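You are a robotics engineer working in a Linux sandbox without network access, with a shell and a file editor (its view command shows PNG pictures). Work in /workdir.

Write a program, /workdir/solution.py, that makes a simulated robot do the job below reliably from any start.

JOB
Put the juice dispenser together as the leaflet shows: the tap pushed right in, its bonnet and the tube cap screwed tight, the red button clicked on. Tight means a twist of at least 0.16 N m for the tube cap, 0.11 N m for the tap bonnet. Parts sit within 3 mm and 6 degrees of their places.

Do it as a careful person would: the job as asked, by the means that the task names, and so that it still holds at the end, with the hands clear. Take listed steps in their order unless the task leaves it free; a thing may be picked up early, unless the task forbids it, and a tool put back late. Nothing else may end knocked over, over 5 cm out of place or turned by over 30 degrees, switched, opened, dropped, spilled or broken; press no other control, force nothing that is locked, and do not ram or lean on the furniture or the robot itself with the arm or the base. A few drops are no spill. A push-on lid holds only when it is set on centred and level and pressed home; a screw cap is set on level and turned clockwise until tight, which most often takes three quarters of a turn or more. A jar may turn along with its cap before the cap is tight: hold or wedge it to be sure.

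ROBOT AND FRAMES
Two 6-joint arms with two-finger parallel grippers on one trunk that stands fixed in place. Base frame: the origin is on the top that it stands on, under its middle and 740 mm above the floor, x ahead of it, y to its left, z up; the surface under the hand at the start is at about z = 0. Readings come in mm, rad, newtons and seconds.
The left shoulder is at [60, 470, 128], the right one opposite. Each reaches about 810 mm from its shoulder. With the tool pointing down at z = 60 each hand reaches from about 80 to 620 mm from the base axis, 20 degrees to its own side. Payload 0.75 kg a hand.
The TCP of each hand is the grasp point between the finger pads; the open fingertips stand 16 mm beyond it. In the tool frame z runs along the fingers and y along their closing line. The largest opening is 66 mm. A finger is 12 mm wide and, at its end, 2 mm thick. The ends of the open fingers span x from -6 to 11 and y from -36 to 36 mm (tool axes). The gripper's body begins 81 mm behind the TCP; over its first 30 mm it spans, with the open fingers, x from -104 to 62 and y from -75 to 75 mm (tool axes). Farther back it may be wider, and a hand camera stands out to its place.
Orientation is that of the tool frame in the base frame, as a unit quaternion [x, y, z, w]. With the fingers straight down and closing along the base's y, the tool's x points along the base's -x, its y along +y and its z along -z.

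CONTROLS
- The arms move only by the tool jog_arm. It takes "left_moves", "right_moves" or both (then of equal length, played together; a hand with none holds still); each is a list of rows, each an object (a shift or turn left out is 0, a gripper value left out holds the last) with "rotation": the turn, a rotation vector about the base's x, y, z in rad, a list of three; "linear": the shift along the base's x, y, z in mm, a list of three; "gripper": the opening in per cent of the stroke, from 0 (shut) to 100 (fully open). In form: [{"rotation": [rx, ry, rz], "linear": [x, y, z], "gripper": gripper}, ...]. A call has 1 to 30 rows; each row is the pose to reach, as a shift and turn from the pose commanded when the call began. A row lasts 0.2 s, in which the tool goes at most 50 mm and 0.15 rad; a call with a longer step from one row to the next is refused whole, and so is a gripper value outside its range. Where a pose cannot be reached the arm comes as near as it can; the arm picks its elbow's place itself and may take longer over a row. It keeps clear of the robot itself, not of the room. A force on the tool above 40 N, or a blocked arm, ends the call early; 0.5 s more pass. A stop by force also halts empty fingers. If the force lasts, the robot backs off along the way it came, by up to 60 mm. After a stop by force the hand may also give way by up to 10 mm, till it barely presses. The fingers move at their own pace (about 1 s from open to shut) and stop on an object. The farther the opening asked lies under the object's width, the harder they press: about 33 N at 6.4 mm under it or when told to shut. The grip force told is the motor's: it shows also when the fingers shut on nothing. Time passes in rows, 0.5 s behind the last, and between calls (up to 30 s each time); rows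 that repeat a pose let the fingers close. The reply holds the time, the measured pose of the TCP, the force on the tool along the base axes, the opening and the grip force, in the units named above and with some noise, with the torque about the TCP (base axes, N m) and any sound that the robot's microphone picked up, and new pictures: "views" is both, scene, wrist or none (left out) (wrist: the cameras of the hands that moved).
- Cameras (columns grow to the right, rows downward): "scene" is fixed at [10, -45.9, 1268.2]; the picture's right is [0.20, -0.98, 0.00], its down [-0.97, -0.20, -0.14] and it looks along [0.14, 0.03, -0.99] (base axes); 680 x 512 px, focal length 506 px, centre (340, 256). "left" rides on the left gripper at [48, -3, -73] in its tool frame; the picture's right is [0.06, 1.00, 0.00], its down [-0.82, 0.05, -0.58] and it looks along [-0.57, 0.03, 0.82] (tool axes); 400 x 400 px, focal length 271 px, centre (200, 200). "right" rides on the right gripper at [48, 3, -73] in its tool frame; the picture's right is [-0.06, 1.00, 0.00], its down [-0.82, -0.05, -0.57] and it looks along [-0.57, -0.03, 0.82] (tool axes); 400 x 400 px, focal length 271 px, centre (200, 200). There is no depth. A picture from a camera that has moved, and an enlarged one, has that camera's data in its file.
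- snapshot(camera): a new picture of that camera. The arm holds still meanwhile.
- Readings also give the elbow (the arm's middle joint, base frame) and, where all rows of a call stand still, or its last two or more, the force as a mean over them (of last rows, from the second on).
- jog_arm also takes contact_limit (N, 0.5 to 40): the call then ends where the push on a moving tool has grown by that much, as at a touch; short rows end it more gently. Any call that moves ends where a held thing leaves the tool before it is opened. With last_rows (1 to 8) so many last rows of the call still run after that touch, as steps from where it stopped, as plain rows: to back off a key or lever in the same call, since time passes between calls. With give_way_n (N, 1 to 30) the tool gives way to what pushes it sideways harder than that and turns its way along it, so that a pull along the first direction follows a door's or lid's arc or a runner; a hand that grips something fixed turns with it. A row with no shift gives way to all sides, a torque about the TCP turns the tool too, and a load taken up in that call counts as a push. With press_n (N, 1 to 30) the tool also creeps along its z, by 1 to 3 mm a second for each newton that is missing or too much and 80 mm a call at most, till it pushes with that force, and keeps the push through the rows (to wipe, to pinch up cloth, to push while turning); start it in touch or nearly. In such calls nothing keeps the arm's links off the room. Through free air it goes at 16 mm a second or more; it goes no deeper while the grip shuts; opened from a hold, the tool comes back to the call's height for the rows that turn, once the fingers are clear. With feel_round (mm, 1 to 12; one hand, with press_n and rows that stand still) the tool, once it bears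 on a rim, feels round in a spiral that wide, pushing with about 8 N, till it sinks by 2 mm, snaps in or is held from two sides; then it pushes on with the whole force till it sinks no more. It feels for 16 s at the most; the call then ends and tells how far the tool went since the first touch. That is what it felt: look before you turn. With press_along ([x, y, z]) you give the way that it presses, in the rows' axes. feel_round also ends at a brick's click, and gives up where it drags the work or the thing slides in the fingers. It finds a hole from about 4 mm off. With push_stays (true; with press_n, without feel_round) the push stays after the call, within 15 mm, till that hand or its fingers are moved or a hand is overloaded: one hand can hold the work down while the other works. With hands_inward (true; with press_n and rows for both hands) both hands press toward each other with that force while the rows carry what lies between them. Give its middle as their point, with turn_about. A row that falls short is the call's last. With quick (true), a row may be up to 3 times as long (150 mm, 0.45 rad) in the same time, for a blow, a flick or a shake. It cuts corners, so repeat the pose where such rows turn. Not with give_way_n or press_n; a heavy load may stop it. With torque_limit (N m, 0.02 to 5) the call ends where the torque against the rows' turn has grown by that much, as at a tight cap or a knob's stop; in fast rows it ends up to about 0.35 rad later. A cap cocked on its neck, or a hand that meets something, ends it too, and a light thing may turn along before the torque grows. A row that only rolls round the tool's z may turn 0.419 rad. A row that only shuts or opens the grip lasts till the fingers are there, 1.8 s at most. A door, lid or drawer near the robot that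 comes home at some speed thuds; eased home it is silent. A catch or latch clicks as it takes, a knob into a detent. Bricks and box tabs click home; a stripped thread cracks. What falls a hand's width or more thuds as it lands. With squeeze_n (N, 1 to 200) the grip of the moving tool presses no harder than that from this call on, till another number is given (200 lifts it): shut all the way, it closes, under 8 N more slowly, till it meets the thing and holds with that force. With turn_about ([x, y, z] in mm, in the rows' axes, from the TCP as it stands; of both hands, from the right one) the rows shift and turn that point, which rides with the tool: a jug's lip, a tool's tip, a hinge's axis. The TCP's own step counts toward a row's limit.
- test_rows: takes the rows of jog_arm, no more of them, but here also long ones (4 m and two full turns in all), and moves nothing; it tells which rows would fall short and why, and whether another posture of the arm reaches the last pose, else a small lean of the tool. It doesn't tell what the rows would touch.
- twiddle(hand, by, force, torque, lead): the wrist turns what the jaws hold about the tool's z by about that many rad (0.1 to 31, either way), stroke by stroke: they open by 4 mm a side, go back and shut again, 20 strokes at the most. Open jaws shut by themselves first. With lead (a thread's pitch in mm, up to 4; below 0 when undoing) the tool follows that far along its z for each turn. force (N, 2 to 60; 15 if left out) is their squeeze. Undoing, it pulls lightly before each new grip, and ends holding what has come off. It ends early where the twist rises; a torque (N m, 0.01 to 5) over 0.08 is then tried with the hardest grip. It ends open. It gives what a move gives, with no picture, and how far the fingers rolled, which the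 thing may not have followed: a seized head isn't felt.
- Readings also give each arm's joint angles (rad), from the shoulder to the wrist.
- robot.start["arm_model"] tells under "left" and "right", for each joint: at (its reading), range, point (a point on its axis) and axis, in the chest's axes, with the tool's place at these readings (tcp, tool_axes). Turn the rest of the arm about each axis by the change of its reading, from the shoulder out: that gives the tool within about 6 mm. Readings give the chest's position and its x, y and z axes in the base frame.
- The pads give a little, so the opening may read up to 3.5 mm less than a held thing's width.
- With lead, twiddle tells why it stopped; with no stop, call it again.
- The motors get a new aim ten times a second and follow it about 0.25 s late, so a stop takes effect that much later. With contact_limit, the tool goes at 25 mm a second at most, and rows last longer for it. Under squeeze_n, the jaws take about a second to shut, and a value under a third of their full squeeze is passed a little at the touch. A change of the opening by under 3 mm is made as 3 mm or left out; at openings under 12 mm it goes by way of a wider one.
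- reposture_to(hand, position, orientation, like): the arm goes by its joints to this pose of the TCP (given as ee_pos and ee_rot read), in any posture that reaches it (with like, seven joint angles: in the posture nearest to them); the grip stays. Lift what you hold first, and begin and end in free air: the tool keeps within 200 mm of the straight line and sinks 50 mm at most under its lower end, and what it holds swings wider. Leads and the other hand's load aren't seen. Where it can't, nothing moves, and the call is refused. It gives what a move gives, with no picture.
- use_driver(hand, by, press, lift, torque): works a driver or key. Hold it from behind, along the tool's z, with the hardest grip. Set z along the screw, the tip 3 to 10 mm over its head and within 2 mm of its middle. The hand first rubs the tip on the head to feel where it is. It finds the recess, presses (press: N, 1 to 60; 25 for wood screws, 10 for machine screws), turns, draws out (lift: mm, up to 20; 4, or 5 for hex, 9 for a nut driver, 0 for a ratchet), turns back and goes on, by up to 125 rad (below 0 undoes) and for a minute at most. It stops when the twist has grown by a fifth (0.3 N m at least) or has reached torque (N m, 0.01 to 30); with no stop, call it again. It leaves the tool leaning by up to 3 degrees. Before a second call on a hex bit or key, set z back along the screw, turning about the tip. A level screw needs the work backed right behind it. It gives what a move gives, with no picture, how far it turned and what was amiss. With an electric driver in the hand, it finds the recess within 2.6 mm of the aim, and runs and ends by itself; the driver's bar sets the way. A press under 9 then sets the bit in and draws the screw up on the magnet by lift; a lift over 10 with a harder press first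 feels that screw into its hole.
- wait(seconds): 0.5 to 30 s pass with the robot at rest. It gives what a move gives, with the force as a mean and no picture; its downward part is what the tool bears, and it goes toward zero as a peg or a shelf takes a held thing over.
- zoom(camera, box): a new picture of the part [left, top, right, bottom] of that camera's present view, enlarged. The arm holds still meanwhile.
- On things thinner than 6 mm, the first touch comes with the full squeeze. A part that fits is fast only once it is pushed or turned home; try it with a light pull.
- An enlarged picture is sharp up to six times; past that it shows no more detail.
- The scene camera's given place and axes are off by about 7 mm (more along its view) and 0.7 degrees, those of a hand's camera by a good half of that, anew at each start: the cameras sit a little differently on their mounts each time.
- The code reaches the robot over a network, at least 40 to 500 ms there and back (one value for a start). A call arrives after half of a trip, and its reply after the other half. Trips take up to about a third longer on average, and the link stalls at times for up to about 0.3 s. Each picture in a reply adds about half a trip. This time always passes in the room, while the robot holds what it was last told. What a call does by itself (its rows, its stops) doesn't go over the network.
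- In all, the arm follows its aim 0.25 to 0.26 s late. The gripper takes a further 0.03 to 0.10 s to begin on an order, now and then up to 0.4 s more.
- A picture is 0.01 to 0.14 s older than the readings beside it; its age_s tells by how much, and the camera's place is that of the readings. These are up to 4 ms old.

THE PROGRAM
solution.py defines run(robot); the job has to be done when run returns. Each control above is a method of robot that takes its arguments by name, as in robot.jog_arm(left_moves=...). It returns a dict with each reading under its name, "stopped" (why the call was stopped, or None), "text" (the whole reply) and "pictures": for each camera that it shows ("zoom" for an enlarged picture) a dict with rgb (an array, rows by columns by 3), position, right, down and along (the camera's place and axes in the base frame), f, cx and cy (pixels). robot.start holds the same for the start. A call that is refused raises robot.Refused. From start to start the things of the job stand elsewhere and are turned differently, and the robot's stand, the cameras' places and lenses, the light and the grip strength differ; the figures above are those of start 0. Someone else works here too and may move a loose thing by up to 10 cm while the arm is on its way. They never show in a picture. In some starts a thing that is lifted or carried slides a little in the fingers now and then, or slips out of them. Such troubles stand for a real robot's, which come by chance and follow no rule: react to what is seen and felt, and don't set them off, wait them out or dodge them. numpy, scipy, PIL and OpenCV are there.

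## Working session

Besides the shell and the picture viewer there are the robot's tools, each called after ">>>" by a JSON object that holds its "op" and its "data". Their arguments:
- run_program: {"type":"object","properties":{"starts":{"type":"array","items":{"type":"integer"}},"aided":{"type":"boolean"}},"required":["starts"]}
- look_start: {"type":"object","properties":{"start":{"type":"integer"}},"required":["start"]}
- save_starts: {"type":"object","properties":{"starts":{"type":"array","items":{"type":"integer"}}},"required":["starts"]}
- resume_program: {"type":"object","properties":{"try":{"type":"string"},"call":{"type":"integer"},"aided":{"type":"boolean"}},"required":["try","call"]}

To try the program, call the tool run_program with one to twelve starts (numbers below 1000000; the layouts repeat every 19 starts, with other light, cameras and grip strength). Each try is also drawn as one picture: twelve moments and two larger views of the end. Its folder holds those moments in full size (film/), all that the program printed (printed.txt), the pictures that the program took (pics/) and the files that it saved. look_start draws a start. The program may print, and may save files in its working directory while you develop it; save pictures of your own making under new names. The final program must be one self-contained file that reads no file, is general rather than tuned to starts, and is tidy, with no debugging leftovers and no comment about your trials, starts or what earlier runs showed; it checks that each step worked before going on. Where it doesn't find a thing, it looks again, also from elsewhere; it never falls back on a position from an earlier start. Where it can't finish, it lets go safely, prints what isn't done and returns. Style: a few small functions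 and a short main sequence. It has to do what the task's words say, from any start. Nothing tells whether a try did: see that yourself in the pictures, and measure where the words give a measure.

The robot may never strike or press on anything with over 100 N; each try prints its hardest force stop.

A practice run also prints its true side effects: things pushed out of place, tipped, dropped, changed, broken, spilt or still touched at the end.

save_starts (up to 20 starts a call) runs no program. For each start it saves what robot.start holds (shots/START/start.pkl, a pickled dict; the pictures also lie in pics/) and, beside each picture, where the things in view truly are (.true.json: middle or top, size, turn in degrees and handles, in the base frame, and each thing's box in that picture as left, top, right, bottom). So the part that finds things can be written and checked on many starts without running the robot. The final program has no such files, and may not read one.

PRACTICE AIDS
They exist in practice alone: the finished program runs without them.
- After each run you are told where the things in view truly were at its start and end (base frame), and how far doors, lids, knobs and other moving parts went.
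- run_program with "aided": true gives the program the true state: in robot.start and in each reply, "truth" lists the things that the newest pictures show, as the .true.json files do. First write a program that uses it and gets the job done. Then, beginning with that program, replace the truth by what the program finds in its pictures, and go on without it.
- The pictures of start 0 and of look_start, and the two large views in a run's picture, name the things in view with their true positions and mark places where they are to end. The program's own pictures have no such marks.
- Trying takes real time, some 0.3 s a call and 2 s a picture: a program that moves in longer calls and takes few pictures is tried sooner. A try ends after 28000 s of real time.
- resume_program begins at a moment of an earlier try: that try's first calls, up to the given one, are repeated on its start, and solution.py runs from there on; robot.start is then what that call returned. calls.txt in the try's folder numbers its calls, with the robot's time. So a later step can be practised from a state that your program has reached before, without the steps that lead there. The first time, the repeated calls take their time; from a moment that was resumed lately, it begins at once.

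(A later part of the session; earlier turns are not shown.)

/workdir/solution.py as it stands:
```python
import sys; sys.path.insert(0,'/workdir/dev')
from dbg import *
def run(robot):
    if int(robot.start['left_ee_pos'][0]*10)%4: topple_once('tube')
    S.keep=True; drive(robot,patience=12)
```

```bash
cd /workdir/dev; sed -n 1760,2050p sol.py
```

```text
    stand, tank = cell.things['stand'], cell.things['tank']
    if misfit(cell, thing, 0)[0] > 30 and best_carry(cell, thing, thing.pose, *approach(cell, thing)).cost > 5:
        bring_near(cell, stand)
        goal, offsets = approach(cell, thing)
        if apart(tank.pose, goal)[0] < 230 and np.isinf(best_carry(cell, thing, thing.pose, goal, offsets).cost):
            move_aside(cell, tank, [([Tube(130, 0, 10)], goal)])
    fit(cell, thing)


# ---------------------------------------------------------------- screwing

def free_rolls(cell, arm, foot, gap):
    """The longest run of postures, in clockwise order, in which the upright hand can be around a cap with its foot there."""
    q = np.tile(joints_for(arm.side, shift(*foot) @ from_above(9, [0], 0)[0]), (113, 1))
    q[:, 5] = -arm.side * np.linspace(-2.8, 2.8, len(q))
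    near = [other for other in cell.known() if norm(other.pose[:2, 3] - foot[:2]) < 10 and other.name != 'tank']
    free = (slack(q) > -0.1) & (cell.clearance(arm, q, gap, near) > 3.5)
    runs = np.split(np.arange(len(q)), np.flatnonzero(np.diff(free)) + 1)
    run = max(runs, key=lambda run: free[run].sum() - 0.02 * abs(run.mean() - len(q) / 2))
    if free[run].sum() < 8:
        raise Trouble('there is no room to turn the hand')
    return q[run]


def straddle(cell, arm, thing):
    """Brings the open, upright fingers around a fitted part; returns the postures through which they can turn it."""
    rolls = free_rolls(cell, arm, thing.pose[:3, 3], opening(thing, 9))
    for offset in (0, 18 * arm.side, 36), (0, 0, 22):
        cell.travel(arm, shift(*offset) @ chain(arm.side, rolls[len(rolls) // 2])[-1], opening(thing, 12))
        view = look_at_seat(cell, arm, thing, True) or cell.hand_view(arm)
        cell.expect(thing, thing.pose, spread(2, 2, 0.02, 0.01))
        if not cell.sight(view, thing):
            raise Trouble(f'the {thing.name} does not show')
        rolls = free_rolls(cell, arm, thing.pose[:3, 3], opening(thing, 9))
    tool = chain(arm.side, rolls[len(rolls) // 2])[-1]
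    arm.settle(shift(z=20) @ tool, (1, 1, 3))
    arm.glide(shift(z=3) @ tool, 5)
    return rolls


def regrip(cell, arm, thing, tool):
    """Opens the fingers around the thing, takes them to the tool pose and shuts them."""
    arm.relax()
    arm.set_gap(opening(thing, 9))
    arm.follow([joints_for(arm.side, tool)])
    arm.settle(tool, (0.8, 0.8, 1))
    arm.set_gap(0)
    if abs(arm.gap + 1.5 - thing.handle.width) > 4:
        raise Trouble(f'the fingers miss the {thing.name}')


def leave(cell, arm, thing, dip):
    """Lets go of a screwed part, with a dip that frees a finger caught in its flutes, and checks that it is right down."""
    tool = arm.pose
    arm.relax()
    arm.set_gap(opening(thing, 12))
    arm.glide(shift(z=-dip) @ tool, 6)
    arm.glide(shift(z=25) @ tool, 8)
    expect_seated(cell, thing)
    if not is_seated(cell, arm, thing, 0):
        raise Trouble(f'the {thing.name} is not right down')


def tighten(arm, tool, span, torque, force=None):
    """Turns the gripped part clockwise from the tool pose by up to the span; tells whether it took the torque."""
    turned, twists = 0.0, [0, 0]
    while turned < span - 0.02:
        step = min(0.07 if twists[-1] > 0.08 or force else 0.22, span - turned)
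        arm.bear(tool @ turn(Z, turned), tool @ turn(Z, turned + step), force)
        turned += step
        twists.append(arm.twist())
        if np.mean(twists[-3:]) > torque or twists[-1] > torque + 0.08:
            return True
    return False


def screw_bonnet(cell, bonnet):
    arm = cell.left
    rolls = straddle(cell, arm, bonnet)
    tool, span = chain(arm.side, rolls[0])[-1], abs(rolls[-1, 5] - rolls[0, 5])
    left = max(misfit(cell, bonnet, 0)[1], 0)
    for turned in np.arange(0, 10 * PI, span):
        regrip(cell, arm, bonnet, shift(z=-min(turned / PI, left)) @ tool)
        if tighten(arm, shift(z=-min(turned / PI, left)) @ tool, span, 0.175):
            return leave(cell, arm, bonnet, 2)
    raise Trouble('the bonnet does not come tight')


def wedge(cell, arm, cap, tool):
    """Leans the tube till its foot jams in the socket and turns the cap on; tells whether it came tight."""
    foot = cell.things['tube'].pose[:3, 3]
    inward = SHOULDER[arm.side] - foot
    pivot = shift(*foot) @ turn(Z, np.arctan2(inward[Y], inward[X])) @ shift(x=20)
    leans = pivot @ turn(Y, np.radians([0, 0, 0, 0, 3, 6, 8, 10, 11, 12, 13])) @ inv(pivot) @ tool
    regrip(cell, arm, cap, tool)
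    for last, pose in zip(leans, leans[1:]):
        arm.bear(last, pose, 12)
    tight = tighten(arm, leans[-1], 1.1, 0.235, 12)
    arm.relax()
    leans = leans[:2:-1] @ turn(Z, to_vector(inv(leans[-1]) @ arm.pose)[5])
    for last, pose in zip(leans, leans[1:]):
        arm.bear(last, pose, 8)
    return tight


def right_tube(cell, tube):
    """Looks whether the fitted tube has tipped against the tank's rim, and stands it up again if so."""
    arm, cap, foot = cell.left, cell.things['cap'], seat_of(cell, tube)[0]
    top = cap if norm(cap.pose[:2, 3] - foot[:2, 3]) < 50 else tube
    uprights = foot @ turns(24) @ (SEATS['cap'].place if top is cap else np.eye(4))
    leans = foot @ turns(24) @ shift(x=17) @ turn(Y, 0.35 if top is cap else 0.39) @ shift(x=-20) @ inv(foot) @ uprights[0]
    for view in views_of(cell, arm, apply(foot, 120 * UP), (190, 230), 1):
        guesses = [cell.survey.preview(view.stance, pose) for pose in (*leans, uprights[0])]
        k = np.argmax([cell.match(view, top, guess, doubt + spread(3, 2, 0.03, 0.01)).score for guess, doubt in guesses])
        if k < len(leans):
            tube.pose, top.pose, top.handle = leans[k] @ inv(uprights[0]) @ foot, leans[k], HANDLES[top.name]
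            grasps = np.concatenate([half @ top.handle.grasps for half in turns(2)])
            cost = sum(effort(cell, arm, pose @ grasps, LIFT, opening(top, 10), [tube, top]) + (pose @ grasps)[:, Z, Z]
                       for pose in (leans[k], uprights[k]))
            seize(cell, arm, top, grasps[cost.argmin()])
            arm.glide(shift(z=2) @ uprights[k] @ inv(arm.grip), 5)
            arm.push(uprights[k] @ inv(arm.grip), -UP, 8, 6)
            release(cell, arm, 31)
            tube.pose, top.pose, tube.base = foot, uprights[0], cell.things['tank']


def screw_cap(cell, cap):
    """Runs the cap down while pressing the tube against its socket, and then tightens it with the tube wedged."""
    arm = cell.left
    rolls = straddle(cell, arm, cap)
    left, span = max(misfit(cell, cap, 0)[1], 0), abs(rolls[-1, 5] - rolls[0, 5])
    for turned in np.arange(0, 4.6 * PI, span):
        tool = shift(z=-min(1.5 * turned / PI, left)) @ chain(arm.side, rolls[0])[-1]
        regrip(cell, arm, cap, tool)
        poses = tool @ turn(Z, np.r_[0, 0, np.arange(0, span, 0.4)])
        for last, pose in zip(poses, poses[1:]):
            arm.bear(last, pose, 13)
            if arm.twist() > 0.2:
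                break
    tool = shift(z=-left) @ chain(arm.side, rolls[np.abs(rolls[:, 5] - 0.4 * arm.side).argmin()])[-1]
    if not any(wedge(cell, arm, cap, tool) for _ in range(10)):
        raise Trouble('the cap does not come tight')
    leave(cell, arm, cap, 10)


# ---------------------------------------------------------------- the tap

def push_home(cell, tap):
    """Takes the fitted tap from above, pushes it right in and swings the tank to the middle of its notch."""
    arm, stand = cell.left, cell.things['stand']

    def tool():
        rolls = free_rolls(cell, arm, apply(tap.pose, 11 * UP), 46)
        return chain(arm.side, rolls[len(rolls) // 2])[-1]

    cell.travel(arm, shift(z=50) @ tool(), 46)
    cell.sight(cell.hand_view(arm, tap.pose[:3, 3], 2), tap)
    arm.settle(shift(z=40) @ tool(), (1.5, 1.5, 6))
    arm.glide(shift(z=4) @ tool(), 6)
    arm.settle(tool(), (1, 1, 1.5))
    arm.set_gap(0)
    out = seat_of(cell, tap)[1]
    arm.push(arm.pose, -out, max(arm.force @ out, 3) + 8, 20)
    arm.relax()
    cell.put(tap, seat_of(cell, tap)[0])
    aside = apply(inv(stand.pose), tap.pose[:3, 3])[X]
    start, goal = arm.pose, shift(*-aside * stand.pose[:3, X]) @ tool()
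    goal[:3, :3] = (start @ turn(Z, aside / TAP_OUT))[:3, :3]
    arm.settle(goal, (1, 1, 3))
    arm.relax()
    arm.set_gap(46)
    arm.glide(shift(z=45) @ arm.pose)
    cell.put(tap.base, stand.pose @ SEATS['tank'].place)
    cell.put(tap, tap.base.pose @ SEATS['tap'].place)


def fit_tap(cell, tap):
    """Fits the tap; one that already sticks in its spigot only needs pushing home."""
    if not tap.base:
        return fit(cell, tap)
    square_up(cell, tap)


def square_up(cell, tap):
    """Works the tap till it is seen to be right in and in the middle of the stand's front."""
    for _ in range(3):
        seated = is_seated(cell, cell.left, tap, 0)
        if not tap.base:
            raise Trouble('the tap does not show in its spigot')
        aside = apply(inv(cell.things['stand'].pose), tap.pose[:3, 3])[X]
        if seated and abs(aside) < 2.2 and misfit(cell, tap, 0)[1] < 1.8:
            return
        push_home(cell, tap)
    raise Trouble('the tap does not stay right in and straight')


def check_tap(cell, tap):
    """Squares up the finished tap, which the screwing may have drawn out or swung aside."""
    tap.model = WHOLE_TAP
    for name in ON_TAP:
        cell.things[name].pose = cell.things[name].base = None
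    cell.put(tap, cell.things['stand'].pose @ SEATS['tank'].place @ SEATS['tap'].place)
    square_up(cell, tap)


# ---------------------------------------------------------------- the job

def free_hands(cell):
    """Lays down what the hands still hold and parks the arms."""
    for arm in sorted(cell.arms, key=lambda arm: not arm.held):
        arm.relax()
        if not arm.grips:
            arm.held = None
            arm.set_gap(arm.gap + 12)
        withdraw(cell, arm)
    for arm in cell.arms:
        if arm.held:
            lay_by(cell, arm)


def recover(cell):
    """Frees the hands after a mishap and finds out where the stand and the thing last handled have got to."""
    free_hands(cell)
    stand, thing = cell.things['stand'], cell.focus
    cell.expect(stand, stand.pose, on_table(stand.pose, 10, 0.2))
    views = views_of(cell, nearest_arm(cell, stand), apply(stand.pose, np.array([0, -30, 80])), (300, 400), 2)
    if not sum(cell.sight(view, stand) for view in views):
        find(cell, stand)
    park(cell)
    if cell.things['tube'].base and thing.name != 'lid':
        right_tube(cell, cell.things['tube'])
        park(cell)
    if thing is not stand:
        cell.expect(thing, thing.pose, spread(4, 3, 0.06, 0.08))
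        if not inspect(cell, nearest_arm(cell, thing), [thing]):
            find(cell, thing)


def persist(cell, action, thing):
    """Does a step and parks the arms, starting over when it goes wrong."""
    cell.focus = thing
    for attempt in range(5):
        try:
            if attempt:
                recover(cell)
                park(cell)
            action(cell, thing)
            return park(cell)
        except Trouble as trouble:
            print(f'{thing.name}: {trouble}')
    raise Trouble(f'too much goes wrong with the {thing.name}')


def park(cell):
    for arm in cell.arms:
        withdraw(cell, arm)


STEPS = [('fit the drip pan', fit_in_stand, 'pan'), ('fit the drip grid', fit_in_stand, 'grid'),
         ('fit the cooling block', fit_in_stand, 'block'), ('bring the stand within reach', bring_near, 'stand'),
         ('fit the tank', fit, 'tank'), ('push the tap in', fit_tap, 'tap'), ('fit the plunger', fit, 'plunger'),
         ('set the bonnet on', fit, 'bonnet'), ('screw the bonnet tight', screw_bonnet, 'bonnet'),
         ('click the button on', fit, 'button'), ('fit the ice tube', fit, 'tube'),
         ('set the cap on', fit, 'cap'), ('screw the cap tight', screw_cap, 'cap'),
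         ('square the tap up', check_tap, 'tap'), ('put the lid on', fit, 'lid')]


def let_go(cell):
    """Frees the hands; what cannot be laid on a free spot is lowered onto whatever is below it."""
    with suppress(Trouble):
        free_hands(cell)
    for arm in cell.arms:
        with suppress(Trouble):
            if arm.held:
                arm.push(shift(z=-arm.pose[Z, 3]) @ arm.pose, -UP, 14, 0)
                release(cell, arm, 50)


def run(robot):
    cell, to_do = Cell(robot), list(STEPS)
    try:
        look_around(cell)
        while to_do:
            _, action, name = to_do[0]
            persist(cell, action, cell.things[name])
            to_do.pop(0)
    except Trouble as trouble:
        let_go(cell)
        print(f'Stopped: {trouble}. Not done:', ', '.join(step[0] for step in to_do))
```

```bash
cd /workdir; cp dev/sol.py solution.py; md5sum solution.py
```

```text
141eb19d13657b2468ea299ae10acd3c  solution.py
```

>>> {"op": "run_program", "data": {"starts": [201,202,211,214]}}

```text
start 201: the program ran to its end; ended at 1329 s after 593 calls; force stops 0; side effects: none; picture: runs/087_start201/film.png
truly, at the start (base frame, mm): dispenser stand middle [350.0, 10.0, 74.0], turned -95.0 degrees; drip pan middle [162.0, 106.0, 8.0], turned 78.0 degrees; drip grid middle [251.0, 210.0, 11.0], turned -19.0 degrees; cooling block middle [137.0, 323.0, 11.0], turned -126.0 degrees; juice tank middle [390.0, 260.0, 60.0], turned -11.0 degrees; tap body middle [190.0, -385.0, 12.0], turned -37.0 degrees; valve plunger middle [259.0, -297.0, 35.0], turned -93.0 degrees; ice tube middle [450.0, -119.0, 60.0], turned -110.0 degrees; tank lid middle [380.0, -451.0, 24.0], turned 178.0 degrees; tap bonnet middle [183.0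, -110.0, 8.0], turned 132.0 degrees; tap button middle [136.0, -247.0, 8.0], turned -72.0 degrees; tube cap middle [296.0, -127.0, 8.0], turned -88.0 degrees; tap holder middle [282.0, -263.0, 14.0], turned -93.0 degrees; leaflet middle [601.0, -291.0, 133.0], turned -88.0 degrees
truly, at the end (base frame, mm): dispenser stand middle [206.0, 61.0, 74.0], turned -90.0 degrees; drip pan middle [129.0, 60.0, 14.0], turned -90.0 degrees; drip grid middle [129.0, 61.0, 21.0], turned 90.0 degrees; cooling block middle [250.0, 61.0, 123.0], turned 90.0 degrees; juice tank middle [552.0, 248.0, 58.0], turned 164.0 degrees; tap body middle [190.0, -385.0, 12.0], turned -37.0 degrees; valve plunger middle [259.0, -297.0, 35.0], turned -93.0 degrees; ice tube middle [450.0, -119.0, 60.0], turned -110.0 degrees; tank lid middle [380.0, -451.0, 24.0], turned 178.0 degrees; tap bonnet middle [183.0, -110.0, 8.0], turned 132.0 degrees; tap button middle [136.0, -247.0, 8.0], turned -72.0 degrees
tank: stopped in row 9 (left hand): the held thing left the tool; the commanded pose is now the measured one
tank: the tank is not where it was
tank: the tank is not where it was
tank: the tank is not where it was
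tank: the tank is not where it was
Stopped: too much goes wrong with the tank. Not done: fit the tank, push the tap in, fit the plunger, set the bonnet on, screw the bonnet tight, click the button on, fit the ice tube, set the cap on, screw the cap tight, square the tap up, put the lid on

start 202: the program ran to its end; ended at 1981 s after 1176 calls; force stops 0; side effects: none; picture: runs/087_start202/film.png
truly, at the start (base frame, mm): dispenser stand middle [345.0, 93.0, 74.0], turned 88.0 degrees; drip pan middle [250.0, 311.0, 8.0], turned 145.0 degrees; drip grid middle [282.0, 479.0, 11.0], turned -171.0 degrees; cooling block middle [142.0, 191.0, 11.0], turned -78.0 degrees; juice tank middle [438.0, 293.0, 60.0], turned 2.0 degrees; tap body middle [416.0, -157.0, 12.0], turned 154.0 degrees; valve plunger middle [171.0, -230.0, 35.0], turned -117.0 degrees; ice tube middle [426.0, -77.0, 60.0], turned -87.0 degrees; tank lid middle [374.0, -318.0, 24.0], turned 75.0 degrees; tap bonnet middle [110.0, 40.0, 8.0], turned -8.0 degrees; tap button middle [362.0, -451.0, 8.0], turned 167.0 degrees; tube cap middle [188.0, -55.0, 8.0], turned -123.0 degrees; tap holder middle [206.0, -208.0, 14.0], turned -117.0 degrees; leaflet middle [577.0, -213.0, 133.0], turned -91.0 degrees
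truly, at the end (base frame, mm): dispenser stand middle [232.0, 57.0, 74.0], turned 92.0 degrees; drip pan middle [310.0, 60.0, 14.0], turned -89.0 degrees; drip grid middle [310.0, 61.0, 21.0], turned -89.0 degrees; cooling block middle [187.0, 56.0, 123.0], turned -89.0 degrees; juice tank middle [195.0, 52.0, 198.0], turned 75.0 degrees; tap body middle [283.0, 30.0, 157.0], turned 75.0 degrees; valve plunger middle [305.0, 24.0, 180.0], turned 77.0 degrees; ice tube middle [426.0, -77.0, 60.0], turned -87.0 degrees; tank lid middle [374.0, -318.0, 24.0], turned 75.0 degrees; tap bonnet middle [304.0, 24.0, 183.0], turned -130.0 degrees; tap button middle [362.0, -451.0, 8.0], turned 167.0 degrees; tube cap middle [180.0, -78.0, 8.0], turned -144.0 degrees
bonnet: the fingers miss the bonnet
bonnet: the bonnet is nowhere to be seen
bonnet: the bonnet is nowhere to be seen
bonnet: the bonnet is nowhere to be seen
bonnet: the bonnet is nowhere to be seen
Stopped: too much goes wrong with the bonnet. Not done: screw the bonnet tight, click the button on, fit the ice tube, set the cap on, screw the cap tight, square the tap up, put the lid on

start 211: the program ran to its end; ended at 2227 s after 1133 calls; force stops 0; side effects: none; picture: runs/087_start211/film.png
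truly, at the start (base frame, mm): dispenser stand middle [373.0, 45.0, 74.0], turned 95.0 degrees; drip pan middle [213.0, 259.0, 8.0], turned -30.0 degrees; drip grid middle [426.0, 453.0, 11.0], turned 128.0 degrees; cooling block middle [275.0, 420.0, 11.0], turned 26.0 degrees; juice tank middle [425.0, 252.0, 60.0], turned 43.0 degrees; tap body middle [75.0, -295.0, 12.0], turned -84.0 degrees; valve plunger middle [179.0, -186.0, 35.0], turned -94.0 degrees; ice tube middle [469.0, -140.0, 60.0], turned 11.0 degrees; tank lid middle [392.0, -323.0, 24.0], turned -11.0 degrees; tap bonnet middle [309.0, -100.0, 8.0], turned 16.0 degrees; tap button middle [250.0, -328.0, 8.0], turned -68.0 degrees; tube cap middle [397.0, -89.0, 8.0], turned 92.0 degrees; tap holder middle [202.0, -152.0, 14.0], turned -94.0 degrees; leaflet middle [619.0, -216.0, 133.0], turned -88.0 degrees
truly, at the end (base frame, mm): dispenser stand middle [236.0, 53.0, 74.0], turned 88.0 degrees; drip pan middle [313.0, 51.0, 14.0], turned 87.0 degrees; drip grid middle [313.0, 52.0, 21.0], turned 87.0 degrees; cooling block middle [192.0, 55.0, 123.0], turned -93.0 degrees; juice tank middle [202.0, 55.0, 195.0], turned 87.0 degrees; tap body middle [291.0, 50.0, 150.0], turned 87.0 degrees; ice tube middle [191.0, 56.0, 199.0], turned -171.0 degrees; tank lid middle [190.0, 55.0, 272.0], turned 127.0 degrees; tap bonnet middle [313.0, 49.0, 174.0], turned 16.0 degrees; tap button middle [314.0, 50.0, 196.0], turned 158.0 degrees; tube cap middle [191.0, 56.0, 255.0], turned -113.0 degrees
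tube: the tube is not where it was

start 214: the program ran to its end; ended at 2040 s after 1156 calls; force stops 0; side effects: none; picture: runs/087_start214/film.png
truly, at the start (base frame, mm): dispenser stand middle [384.0, 0.0, 74.0], turned -87.0 degrees; drip pan middle [146.0, 102.0, 8.0], turned 57.0 degrees; drip grid middle [179.0, 314.0, 11.0], turned 144.0 degrees; cooling block middle [450.0, 429.0, 11.0], turned 3.0 degrees; juice tank middle [413.0, 243.0, 60.0], turned 47.0 degrees; tap body middle [278.0, -440.0, 12.0], turned -134.0 degrees; valve plunger middle [270.0, -291.0, 35.0], turned -79.0 degrees; ice tube middle [423.0, -146.0, 60.0], turned -16.0 degrees; tank lid middle [434.0, -276.0, 24.0], turned -87.0 degrees; tap bonnet middle [211.0, -121.0, 8.0], turned -15.0 degrees; tap button middle [86.0, -204.0, 8.0], turned 114.0 degrees; tube cap middle [327.0, -131.0, 8.0], turned -19.0 degrees; tap holder middle [284.0, -252.0, 14.0], turned -79.0 degrees
truly, at the end (base frame, mm): dispenser stand middle [209.0, 59.0, 74.0], turned -88.0 degrees; drip pan middle [130.0, 57.0, 14.0], turned -87.0 degrees; drip grid middle [129.0, 59.0, 21.0], turned 93.0 degrees; cooling block middle [253.0, 61.0, 123.0], turned -87.0 degrees; juice tank middle [241.0, 59.0, 195.0], turned -88.0 degrees; tap body middle [153.0, 56.0, 150.0], turned -88.0 degrees; ice tube middle [253.0, 59.0, 199.0], turned -86.0 degrees; tank lid middle [252.0, 58.0, 272.0], turned 105.0 degrees; tap bonnet middle [130.0, 56.0, 174.0], turned -32.0 degrees; tap button middle [129.0, 57.0, 196.0], turned 157.0 degrees; tube cap middle [253.0, 59.0, 255.0], turned 88.0 degrees
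```

View /workdir/runs/087_start201/film.png

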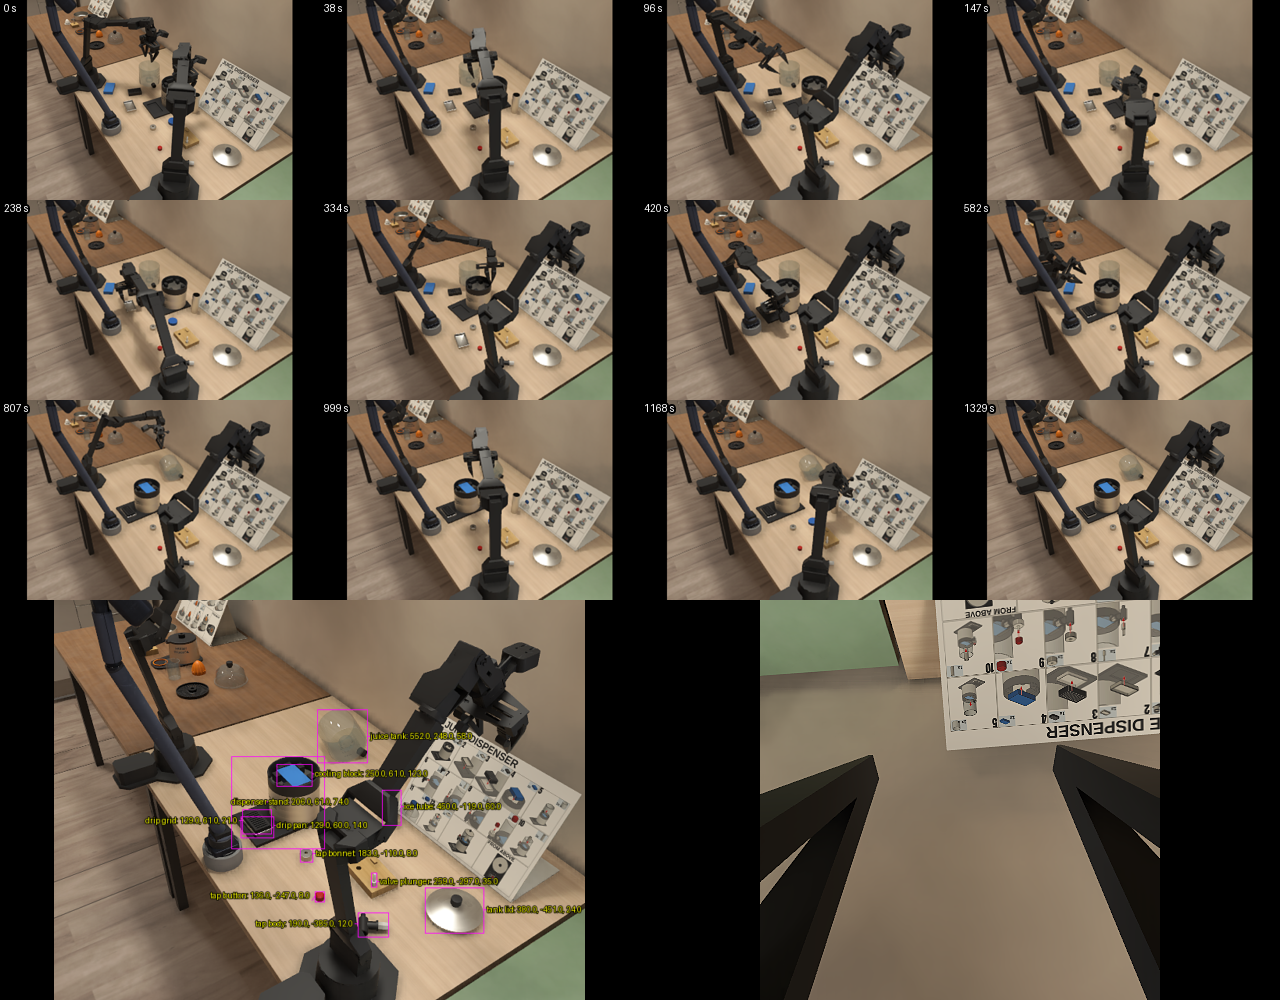

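View /workdir/runs/087_start202/film.png

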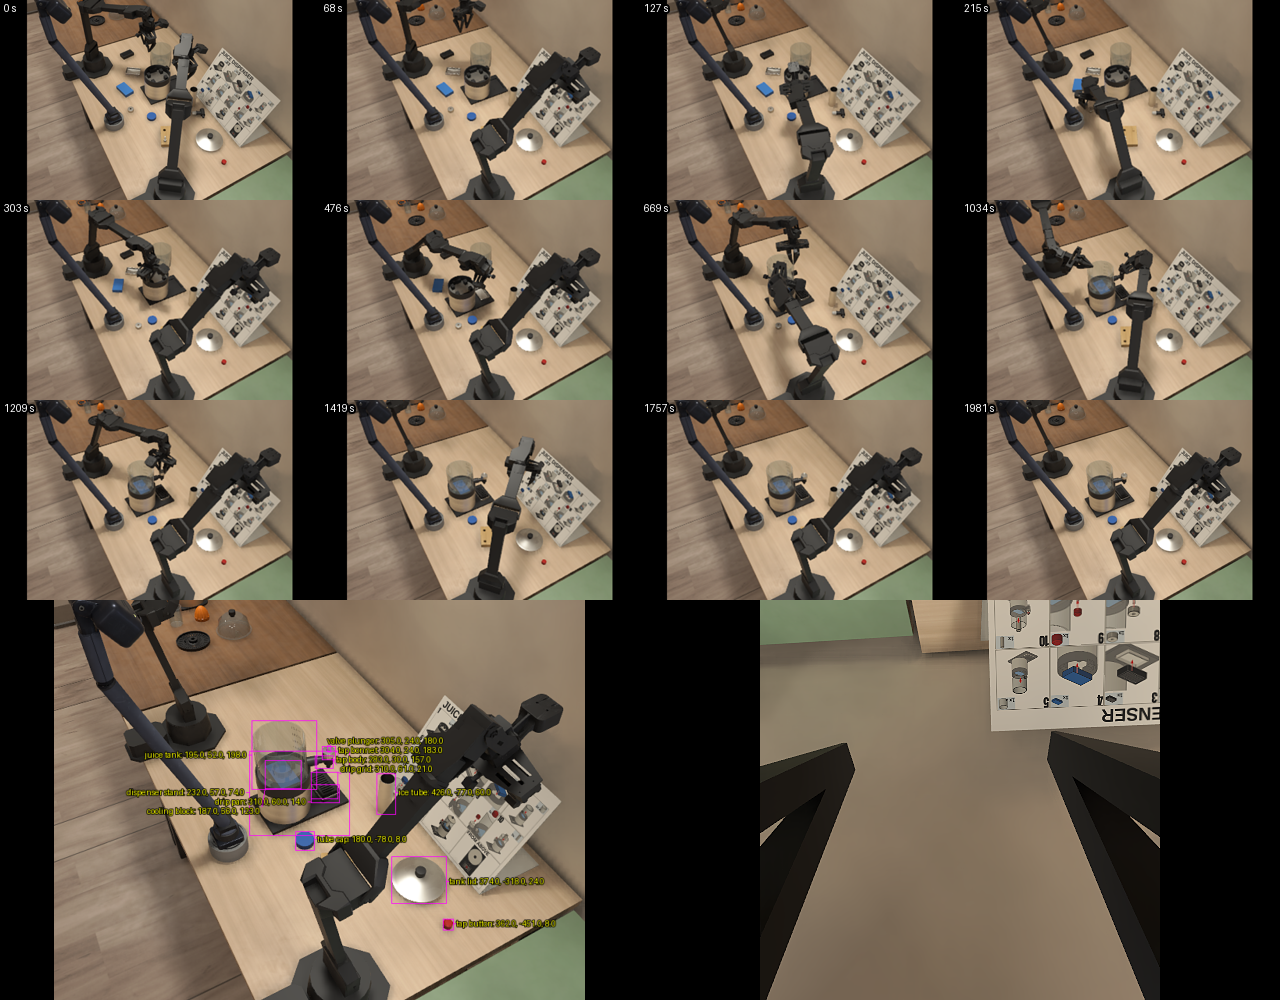

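```bash
cd /workdir/runs; ls 087_start201 087_start201/film; ls 087_start201/pics | wc -l; ls 087_start201/pics | tail -70 | tr '\n' ' '; grep -n "left the tool" 087_start201/calls.txt | cut -c1-300; sed -n 1,5p 087_start201/calls.txt | cut -c1-300
```

```text
087_start201:
calls.txt
film
film.png
pics
printed.txt
solution.py

087_start201/film:
00_0s.png
01_38s.png
02_96s.png
03_147s.png
04_238s.png
05_334s.png
06_420s.png
07_582s.png
08_807s.png
09_999s.png
10_1168s.png
11_1329s.png
316
552_left.json 552_left.png 554_left.json 554_left.png 556_left.json 556_left.png 558_left.json 558_left.png 560_left.json 560_left.png 562_left.json 562_left.png 565_right.json 565_right.png 567_right.json 567_right.png 569_right.json 569_right.png 571_right.json 571_right.png 573_right.json 573_right.png 575_right.json 575_right.png 580_right.json 580_right.png 589_left.json 589_left.png 592_left.json 592_left.png 597_right.json 597_right.png 599_right.json 599_right.png 603_right.json 603_right.png 605_right.json 605_right.png 607_right.json 607_right.png 610_right.json 610_right.png 612_right.json 612_right.png 615_left.json 615_left.png 617_left.json 617_left.png 619_left.json 619_left.png 621_left.json 621_left.png 623_left.json 623_left.png 625_left.json 625_left.png 628_right.json 628_right.png 630_right.json 630_right.png 632_right.json 632_right.png 634_right.json 634_right.png 637_right.json 637_right.png 639_right.json 639_right.png 642_left.json 642_left.png 1 4.9 s jog_arm
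2 9.8 s jog_arm
3 12.0 s jog_arm
4 12.2 s snapshot
5 14.7 s jog_arm
```

```bash
cd /workdir/dev; sed -n 620,1020p sol.py
```

```text
def on_table(pose, sideways, yaw):
    """Covariance of the pose of a thing that rests on the table, whichever side is up."""
    carry = adjoint(inv(pose) @ shift(*pose[:3, 3]))
    return carry @ spread(sideways, 0.4, 0.004, yaw) @ carry.T


class Survey:
    """Least squares over all sightings for joint offsets, camera mounts and resting things.

    The unknowns are six joint offsets and six mount errors for each arm,
    and six more for each place at which a thing has rested.
    """
    SIGMA = np.array(2 * ([0.02, 0.02, 0.02, 0.06, 0.05, 0.01] + [4] * 3 + [0.007] * 3))
    CAMERA_NOISE, MODEL_NOISE = spread(0.5, 0.5, 0.002, 0.002), spread(0.2, 0.5, 0.004, 0.003)

    def __init__(self):
        self.errors, self.covariance = np.zeros(24), np.diag(self.SIGMA ** 2)
        self.places, self.priors, self.sightings = [], [], []

    def offsets(self, side):
        return self.errors[6 - 6 * side:][:6]

    def mount(self, stance):
        return stance.mount @ to_pose(self.errors[12 - 6 * stance.side:][:6])

    def camera(self, stance):
        """The camera's pose, and how it moves with the calibration errors."""
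        side, first, jacobian = stance.side, 6 - 6 * stance.side, np.zeros((6, 24))
        frames = chain(side, stance.q + self.offsets(side))
        pose = frames[-1] @ self.mount(stance)
        for j, axis in enumerate(AXES):
            jacobian[:, first + j] = adjoint(inv(pose) @ frames[j])[:, 3 + axis] * (-side if axis == Z else 1)
        jacobian[:, first + 6:first + 12] = np.eye(6)
        return pose, jacobian

    def add_place(self, pose, covariance):
        self.places.append(pose)
        self.priors.append((pose, inv(covariance)))
        self.covariance = np.pad(self.covariance, (0, 6))
        self.covariance[-6:, -6:] = covariance
        return len(self.places) - 1

    def linearise(self, stance, pose):
        """A pose as the camera should see it, how that moves with the errors and the pose, and the noise left over."""
        camera, jacobian = self.camera(stance)
        pose = inv(camera) @ pose
        carry = adjoint(inv(pose))
        return pose, np.c_[-carry @ jacobian, np.eye(6)], carry @ self.CAMERA_NOISE @ carry.T + self.MODEL_NOISE

    def predict(self, stance, place):
        """A place as the camera should see it, with its covariance."""
        pose, jacobian, noise = self.linearise(stance, self.places[place])
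        unknowns = np.r_[0:24, 24 + 6 * place:30 + 6 * place]
        return pose, jacobian @ self.covariance[np.ix_(unknowns, unknowns)] @ jacobian.T + noise

    def preview(self, stance, pose):
        """The same for a pose that is taken to be exact."""
        pose, jacobian, noise = self.linearise(stance, pose)
        return pose, jacobian[:, :24] @ self.covariance[:24, :24] @ jacobian[:, :24].T + noise

    def solve(self):
        for _ in range(2):
            size = len(self.covariance)
            normal, pull = np.zeros((size, size)), np.zeros(size)
            normal[:24, :24], pull[:24] = np.diag(self.SIGMA ** -2), -self.errors / self.SIGMA ** 2
            for k, (pose, weight) in enumerate(self.priors):
                own = slice(24 + 6 * k, 30 + 6 * k)
                normal[own, own], pull[own] = weight, -weight @ to_vector(inv(pose) @ self.places[k])
            for stance, place, fit in self.sightings:
                pose, jacobian, noise = self.linearise(stance, self.places[place])
                unknowns = np.r_[0:24, 24 + 6 * place:30 + 6 * place]
                damp = inv(np.eye(6) + fit.information @ noise)
                weight, error = damp @ fit.information, to_vector(inv(pose) @ fit.pose)
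                trust = 1 / (1 + error @ weight @ error / 15) if fit.settled else 1
                normal[np.ix_(unknowns, unknowns)] += trust * jacobian.T @ weight @ jacobian
                pull[unknowns] += trust * jacobian.T @ (weight @ error + damp @ fit.pull)
                fit.settled = True
            self.covariance = inv(normal)
            step = self.covariance @ pull
            self.errors += step[:24]
            self.places = [pose @ to_pose(d) for pose, d in zip(self.places, step[24:].reshape(-1, 6))]


# ---------------------------------------------------------------- the arms

FULL_GAP = 66.0
# Cross-sections of a finger: z, lowest x, highest x, inner and outer face beyond the half gap.
FINGER = np.array([(16, -3, 9, 0, 2), (8, -6, 12, 0.5, 5), (0, -8, 14, 1, 8), (-10, -12, 16, 2, 11), (-20, -15, 19, 2.5, 15),
                   (-30, -19, 23, 3, 20), (-40, -23, 27, 4, 25), (-52, -28, 35, 5, 28), (-62, -28, 33, 6, 28),
                   (-72, -20, 25, 6, 28)])
# Spheres (x, y, z, radius) that stand for the gripper's body and its cameras.
GRIPPER = np.array([(x, y, z, 10) for x in (-10, 14) for y in range(-68, 69, 17) for z in (-88, -98)]
                   + [(35, 0, -90, 8), (53, 0, -90, 17), (-50, 0, -128, 15), (-8, 0, -122, 36), (-8, 0, -160, 38), (0, 0, -200, 42)]
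                   + [(x, y, z, 19) for x, z in ((-97, -119), (-80, -124)) for y in (-12, 12)], float)
COARSE = np.r_[0:8 * len(FINGER):7, -len(GRIPPER) - 14:0]
# The room around its own base that an arm keeps out of.
ARM_BASE = [Tube(116, -128, -44), Tube(55, -128, 50)]
# Errors that are not steered against, in free air and where the work itself guides the tool.
PLAY, GUIDED = np.repeat([0.1, 0.008], 3), np.repeat([1, 0.025], 3)
# How far each joint trails its command: by friction, and by more friction and sag for each mm of the hand's lever.
FRICTION = np.radians([0.08, 0.05, 0.08, 0.23, 0.25, 0.12])
LOADED_FRICTION = np.radians([0, 0.00145, 0.0011, 0, 0, 0])
SAG = np.radians([0, 0.0023, 0.0017, 0.0046, 0.002, 0])


def lags(side, q):
    """The sag of each joint, and half the dead band that friction leaves between its command and its reading."""
    frames = chain(side, q)
    hand = (frames[4] + frames[6])[..., :3, 3] / 2
    levers = np.stack([np.cross(frames[j][..., :3, axis], hand - frames[j][..., :3, 3])[..., Z] * (-side if axis == Z else 1)
                       for j, axis in enumerate(AXES)], -1)
    return SAG * levers, FRICTION + LOADED_FRICTION * np.abs(levers)


def finger_corners(gap, side, grow=0.0):
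    """Corners of one finger in the tool frame, four for each cross-section."""
    return np.array([[(x, side * (gap / 2 + y), z + grow) for x in (x0 - grow, x1 + grow) for y in (y0 - grow, y1 + grow)]
                     for z, x0, x1, y0, y1 in FINGER])


class Arm:
    """One arm. Its methods take true poses and make up for calibration errors and joint friction."""

    def __init__(self, cell, name, side):
        self.cell, self.name, self.side = cell, name, side
        self.held, self.grip, self.way_out, self.balked = None, None, UP, []
        self.read(cell.robot.start)
        self.bias = np.zeros(3)
        self.command = self.aim(self.q)
        self.lens = View(cell.robot.start['pictures'][name], self)

    def read(self, reply):
        self.reading = shift(*reply[self.name + '_ee_pos'])
        self.reading[:3, :3] = Rotation.from_quat(reply[self.name + '_ee_rot']).as_matrix()
        self.gap, self.force = reply[self.name + '_finger_gap'], np.array(reply[self.name + '_contact_force'])
        self.moment = np.array(reply[self.name + '_moment'])
        exact, told = joints_for(self.side, self.reading), np.delete(reply[self.name + '_joint angles'], 2)
        self.q = exact if np.abs(exact - told).max() < 0.5 else told

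    def aim(self, q, ways=0):
        """The command that brings the readings to this posture, with the joints turning in these directions."""
        sag, band = lags(self.side, q)
        return shift(*self.bias) @ chain(self.side, q + sag + ways * band)[-1]

    @property
    def joints(self):
        return self.q + self.cell.survey.offsets(self.side)

    @property
    def pose(self):
        return chain(self.side, self.joints)[-1]

    @property
    def load(self):
        return self.held and (self.held, self.grip)

    @property
    def grips(self):
        """Whether the fingers still rest on what they took."""
        return self.held and self.gap > max(self.held.handle.width - 6, 1)

    @property
    def point(self):
        """The working point in the tool frame: the origin of what is held, else the TCP."""
        return shift(*self.grip[:3, 3]) if self.held else np.eye(4)

    @property
    def other(self):
        return next(arm for arm in self.cell.arms if arm is not self)

    def spheres(self, q, gap):
        """Centres and radii of spheres that fill the arm, for one posture or many."""
        frames = chain(self.side, q)
        fingers = np.concatenate([finger_corners(gap, side).reshape(-1, 3) for side in (-1, 1)])
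        shoulder, elbow, wrist = (frames[j][..., None, :3, 3] for j in (1, 2, 4))
        share = np.linspace(0, 1, 7)[:, None]
        centres = [apply(frames[-1], np.r_[fingers, GRIPPER[:, :3]]),
                   elbow + share * (wrist - elbow), elbow + 0.55 * share * (shoulder - elbow)]
        return np.concatenate(centres, -2), np.r_[np.zeros(len(fingers)), GRIPPER[:, 3], [38] * 7, [48] * 7]

    def room_beside(self, q, other_q):
        """The room between this arm and the other one, less the margin that the robot insists on."""
        (own, radii), (others, sizes) = self.spheres(q, FULL_GAP), self.other.spheres(other_q, self.other.gap)
        gaps = norm(own[..., COARSE, None, :] - others[..., None, COARSE, :], axis=-1) - radii[COARSE, None] - sizes[COARSE]
        return gaps.min((-1, -2)) - 15

    def rows(self, poses):
        base = self.command
        return [{'linear': (pose[:3, 3] - base[:3, 3]).tolist(), 'rotation': to_vector(pose @ inv(base))[3:].tolist()}
                for pose in poses]

    def jog(self, poses, gap=None):
        """Commands poses as the motors read them; tells whether they were all within reach."""
        poses = [step for a, b in zip([self.command, *poses], poses) for step in between(a, b, 45, 0.14)]
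        for first in range(0, len(poses), 30):
            batch = poses[first:first + 30]
            rows = self.rows(batch)
            if gap is not None:
                rows[0]['gripper'] = float(np.clip(100 * gap / FULL_GAP, 0, 100))
            reply = self.cell.call('jog_arm', **{self.name + '_moves': rows})
            if reply.get('stopped') or 'out of reach' in reply['text']:
                self.command = self.aim(self.q)
                if reply.get('stopped'):
                    raise Trouble(reply['stopped'])
                return False
            self.command = batch[-1]
        return True

    def follow(self, path, pace=35, gap=None):
        """Goes through postures in free air, and learns from how far it ends beside the last one."""
        anchor, ways, poses = self.q, np.zeros(6), []
        for goal in np.array(path) - self.cell.survey.offsets(self.side):
            goal = np.where(np.abs(goal - anchor) > 0.0008, goal, anchor)
            ways = np.where(goal != anchor, np.sign(goal - anchor), ways)
            probe = chain(self.side, np.linspace(anchor, goal, 9))[-1]
            length, angle = np.max([apart(a, b) for a, b in zip(probe, probe[1:])], axis=0) * 8
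            count = int(max(length / pace, angle / min(0.1, pace / 150))) + 1
            poses += list(self.aim(np.linspace(anchor, goal, count + 1)[1:], ways))
            anchor = goal
        if self.jog(poses + poses[-1:], gap):
            self.bias += np.clip(0.5 * (chain(self.side, anchor)[-1] - self.reading)[:3, 3], -3, 3)

    def glide(self, goal, pace=12):
        """Moves the tool on a straight line through free air."""
        path = joints_for(self.side, np.array(between(self.pose, goal, pace, 0.08)))
        if np.isnan(path).any() or np.abs(np.diff(np.r_[[self.joints], path], axis=0)).max() > 1:
            raise Trouble(f'the {self.name} arm cannot go straight to its goal')
        self.follow(path, 1.3 * pace)

    def error(self, goal):
        """The shift and the turn, about the base's axes, that would take the tool's working point to the goal."""
        return np.r_[((goal - self.pose) @ self.point)[:3, 3], to_vector(goal @ inv(self.pose))[3:]]

    def corrected(self, motion):
        """The command with its working point shifted and turned."""
        return nudged(self.command @ self.point, motion) @ inv(self.point)

    def settle(self, goal, tolerance=(0.6, 0.6, 1.5)):
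        """Creeps up to a pose, till it is within the tolerances along the base's axes."""
        tolerance = np.r_[tolerance, [0.015] * 3]
        for attempt in range(12):
            error = self.error(goal)
            if (np.abs(error) < tolerance * (1 + attempt / 10)).all():
                break
            if not self.jog([self.corrected(0.8 * (error - error.clip(-PLAY, PLAY)))]):
                break

    def steer(self, goal, way, step, play=PLAY):
        """Advances the command by a step along the way, and toward the line through the goal."""
        error = self.error(goal)
        error[:3] -= error[:3] @ way * way
        return self.jog([self.corrected(0.7 * (error - error.clip(-play, play)) + np.r_[step * way, 0, 0, 0])])

    def slide(self, goal, way):
        """Advances the command by as much as the goal lies ahead, which presses only lightly on what is in the way."""
        ahead = self.error(goal)[:3] @ way
        for _ in range(int(np.ceil(ahead / 4))):
            self.steer(goal, way, ahead / np.ceil(ahead / 4))

    def push(self, goal, way, force, beyond, play=GUIDED):
        """Presses on along the line through the goal till the force is met, something snaps or the goal is well passed."""
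        for _ in range(60):
            missing, strain = force + self.force @ way, apart(self.command, self.reading)[0]
            if missing < 0 or strain > 55 or self.error(goal)[:3] @ way < -beyond or self.cell.snapped:
                break
            if not self.steer(goal, way, np.clip(0.4 * missing, 2.5, 6), play):
                break

    def bear(self, last, goal, force=None):
        """Takes what is gripped from one pose to the next, pressing along the tool if a force is given."""
        error, axis = self.error(last).reshape(2, 3), goal[:3, Z]
        deeper = error[0] @ axis
        error = 0.5 * (error - np.outer(error @ axis, axis))
        if force:
            error[0] += axis * np.clip(min(0.2 * (force + self.force @ axis), deeper + 9), -2, 2)
        self.jog([self.corrected(error.ravel()) @ inv(last) @ goal] * 3)

    def twist(self):
        """The torque against turning clockwise."""
        return -self.moment @ self.pose[:3, Z]

    def relax(self):
        """Takes the strain off the joints without moving."""
        self.jog(between(self.command, self.aim(self.q), 6, 0.03))

    def set_gap(self, gap):
        self.jog([self.command], gap)


# ---------------------------------------------------------------- the workplace

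# What may have become of a grip: how far the thing has slid, how much it has moved besides, and how unlikely that is.
SLIDES = (0, 0.05, 0), (0, 1, 0.03), (3, 2, 0.07), (8, 2, 0.09), (13, 2, 0.1), (18, 2, 0.11)
# How it may have swung between the pads.
PADS = shift(z=10)
SWINGS = PADS @ turn(Y, np.array([-0.7, -0.45, -0.22, 0.22, 0.45, 0.7])) @ inv(PADS)


class Thing:
    """A thing with its pose, its place in the survey, and the thing that it sits in."""

    def __init__(self, name):
        self.name, self.model, self.handle = name, MODELS[name], HANDLES.get(name)
        self.round = name in HANDLES and len(self.handle.turns) > 2
        self.pose = self.place = self.base = None
        self.lifted = False


class Cell:
    """The robot, what it knows about the things, and ways to look and to move among them."""

    def __init__(self, robot):
        self.robot, self.survey = robot, Survey()
        self.things = {name: Thing(name) for name in MODELS}
        self.things['pole'].pose = self.things['clutter'].pose = np.eye(4)
        self.arms = self.left, self.right = Arm(self, 'left', 1), Arm(self, 'right', -1)
        self.random, self.snapped, self.focus = np.random.default_rng(0), False, None

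    def call(self, control, **arguments):
        try:
            reply = getattr(self.robot, control)(**arguments)
        except self.robot.Refused as refusal:
            raise Trouble(f'refused: {refusal}') from None
        for arm in self.arms:
            if arm.name + '_ee_pos' in reply:
                arm.read(reply)
            if arm.held:
                arm.held.pose = arm.pose @ arm.grip
        self.snapped = 'snap' in reply['text'].partition('heard')[2]
        return reply

    def put(self, thing, pose):
        """Notes a thing's new pose; what sits in it goes along."""
        if thing.round and thing.pose is not None:
            pose = pose @ turn(Z, -heading(inv(thing.pose) @ pose))
        for other in self.things.values():
            if other.base is thing and thing.pose is not None:
                self.put(other, pose @ inv(thing.pose) @ other.pose)
        thing.pose = pose

    def expect(self, thing, pose, covariance):
        """Notes that a thing now rests about there."""
        self.put(thing, pose)
        thing.place = self.survey.add_place(pose, covariance)

    def hand_view(self, arm, point=None, zoom=1):
        """A new picture from the hand with the fingers masked, which may be enlarged about a point."""
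        lens, mount = arm.lens, self.survey.mount(arm.lens.stance)
        if zoom == 1:
            view = arm.lens = View(self.call('snapshot', camera=arm.name)['pictures'][arm.name], arm)
        else:
            half = lens.size / 2 / zoom
            middle = np.clip(lens.pixels(apply(inv(arm.pose @ mount), point)), half, lens.size - half)
            box = np.r_[middle - half, middle + half].astype(int).tolist()
            view = View(self.call('zoom', camera=arm.name, box=box)['pictures']['zoom'], arm)
        for side in -1, 1:
            corners = apply(inv(mount), finger_corners(arm.gap, side, 1.2))
            for a, b in zip(corners[:8], corners[1:]):
                view.cover(np.r_[a, b])
        return view

    def known(self, but=()):
        return [thing for thing in self.things.values() if thing.pose is not None and thing not in but]

    def in_view(self, view, thing, pose):
        """The share of a thing that the view would show at this pose; notes in the view what stands in the way."""
        into = inv(self.survey.camera(view.stance)[0])
        view.blockers = [(other.model, into @ other.pose) for other in self.known(but=[thing, self.things['clutter']])]
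        return view.shows(apply(into @ pose, SURFACE[thing.name])).mean()

    def match(self, view, thing, guess, covariance):
        self.in_view(view, thing, np.eye(4))
        return best_fit(view, thing.model, guess, covariance, 0 if thing.round else EXTENT[thing.name],
                        LOOKALIKES.get(thing.name, []))

    def sight(self, view, thing):
        """Measures a resting thing in a view; tells whether it was there."""
        fit = self.match(view, thing, *self.survey.predict(view.stance, thing.place))
        if fit.score < 0.4 * CLARITY.get(thing.name, 1) or fit.surprise > 6:
            return False
        self.survey.sightings.append((view.stance, thing.place, fit))
        self.survey.solve()
        self.put(thing, self.survey.camera(view.stance)[0] @ fit.pose)
        return True

    def sight_held(self, view, arm):
        """Measures how the held thing sits in the fingers, where it may have slipped; tells whether it was there."""
        mount, carry, clarity = self.survey.mount(view.stance), adjoint(inv(arm.grip) @ PADS), CLARITY.get(arm.held.name, 1)
        play = carry @ np.diag(np.square([1, 0.7, 1, 0.008, 0.05, 0.015])) @ carry.T
        down = -arm.pose[Z, :3] * (1, 0, 1)
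        for grips, least in ([arm.grip], 0.35), (SWINGS @ arm.grip, 0.45):
            fits = {self.match(view, arm.held, inv(mount) @ shift(*slid * down) @ grip, play * size ** 2): doubt
                    for grip in grips for slid, size, doubt in SLIDES}
            fit = max(fits, key=lambda fit: fit.score - fits[fit] * clarity)
            if fit.score > least * clarity:
                arm.grip = mount @ fit.pose
                arm.held.pose = arm.pose @ arm.grip
                return True
        return False
```

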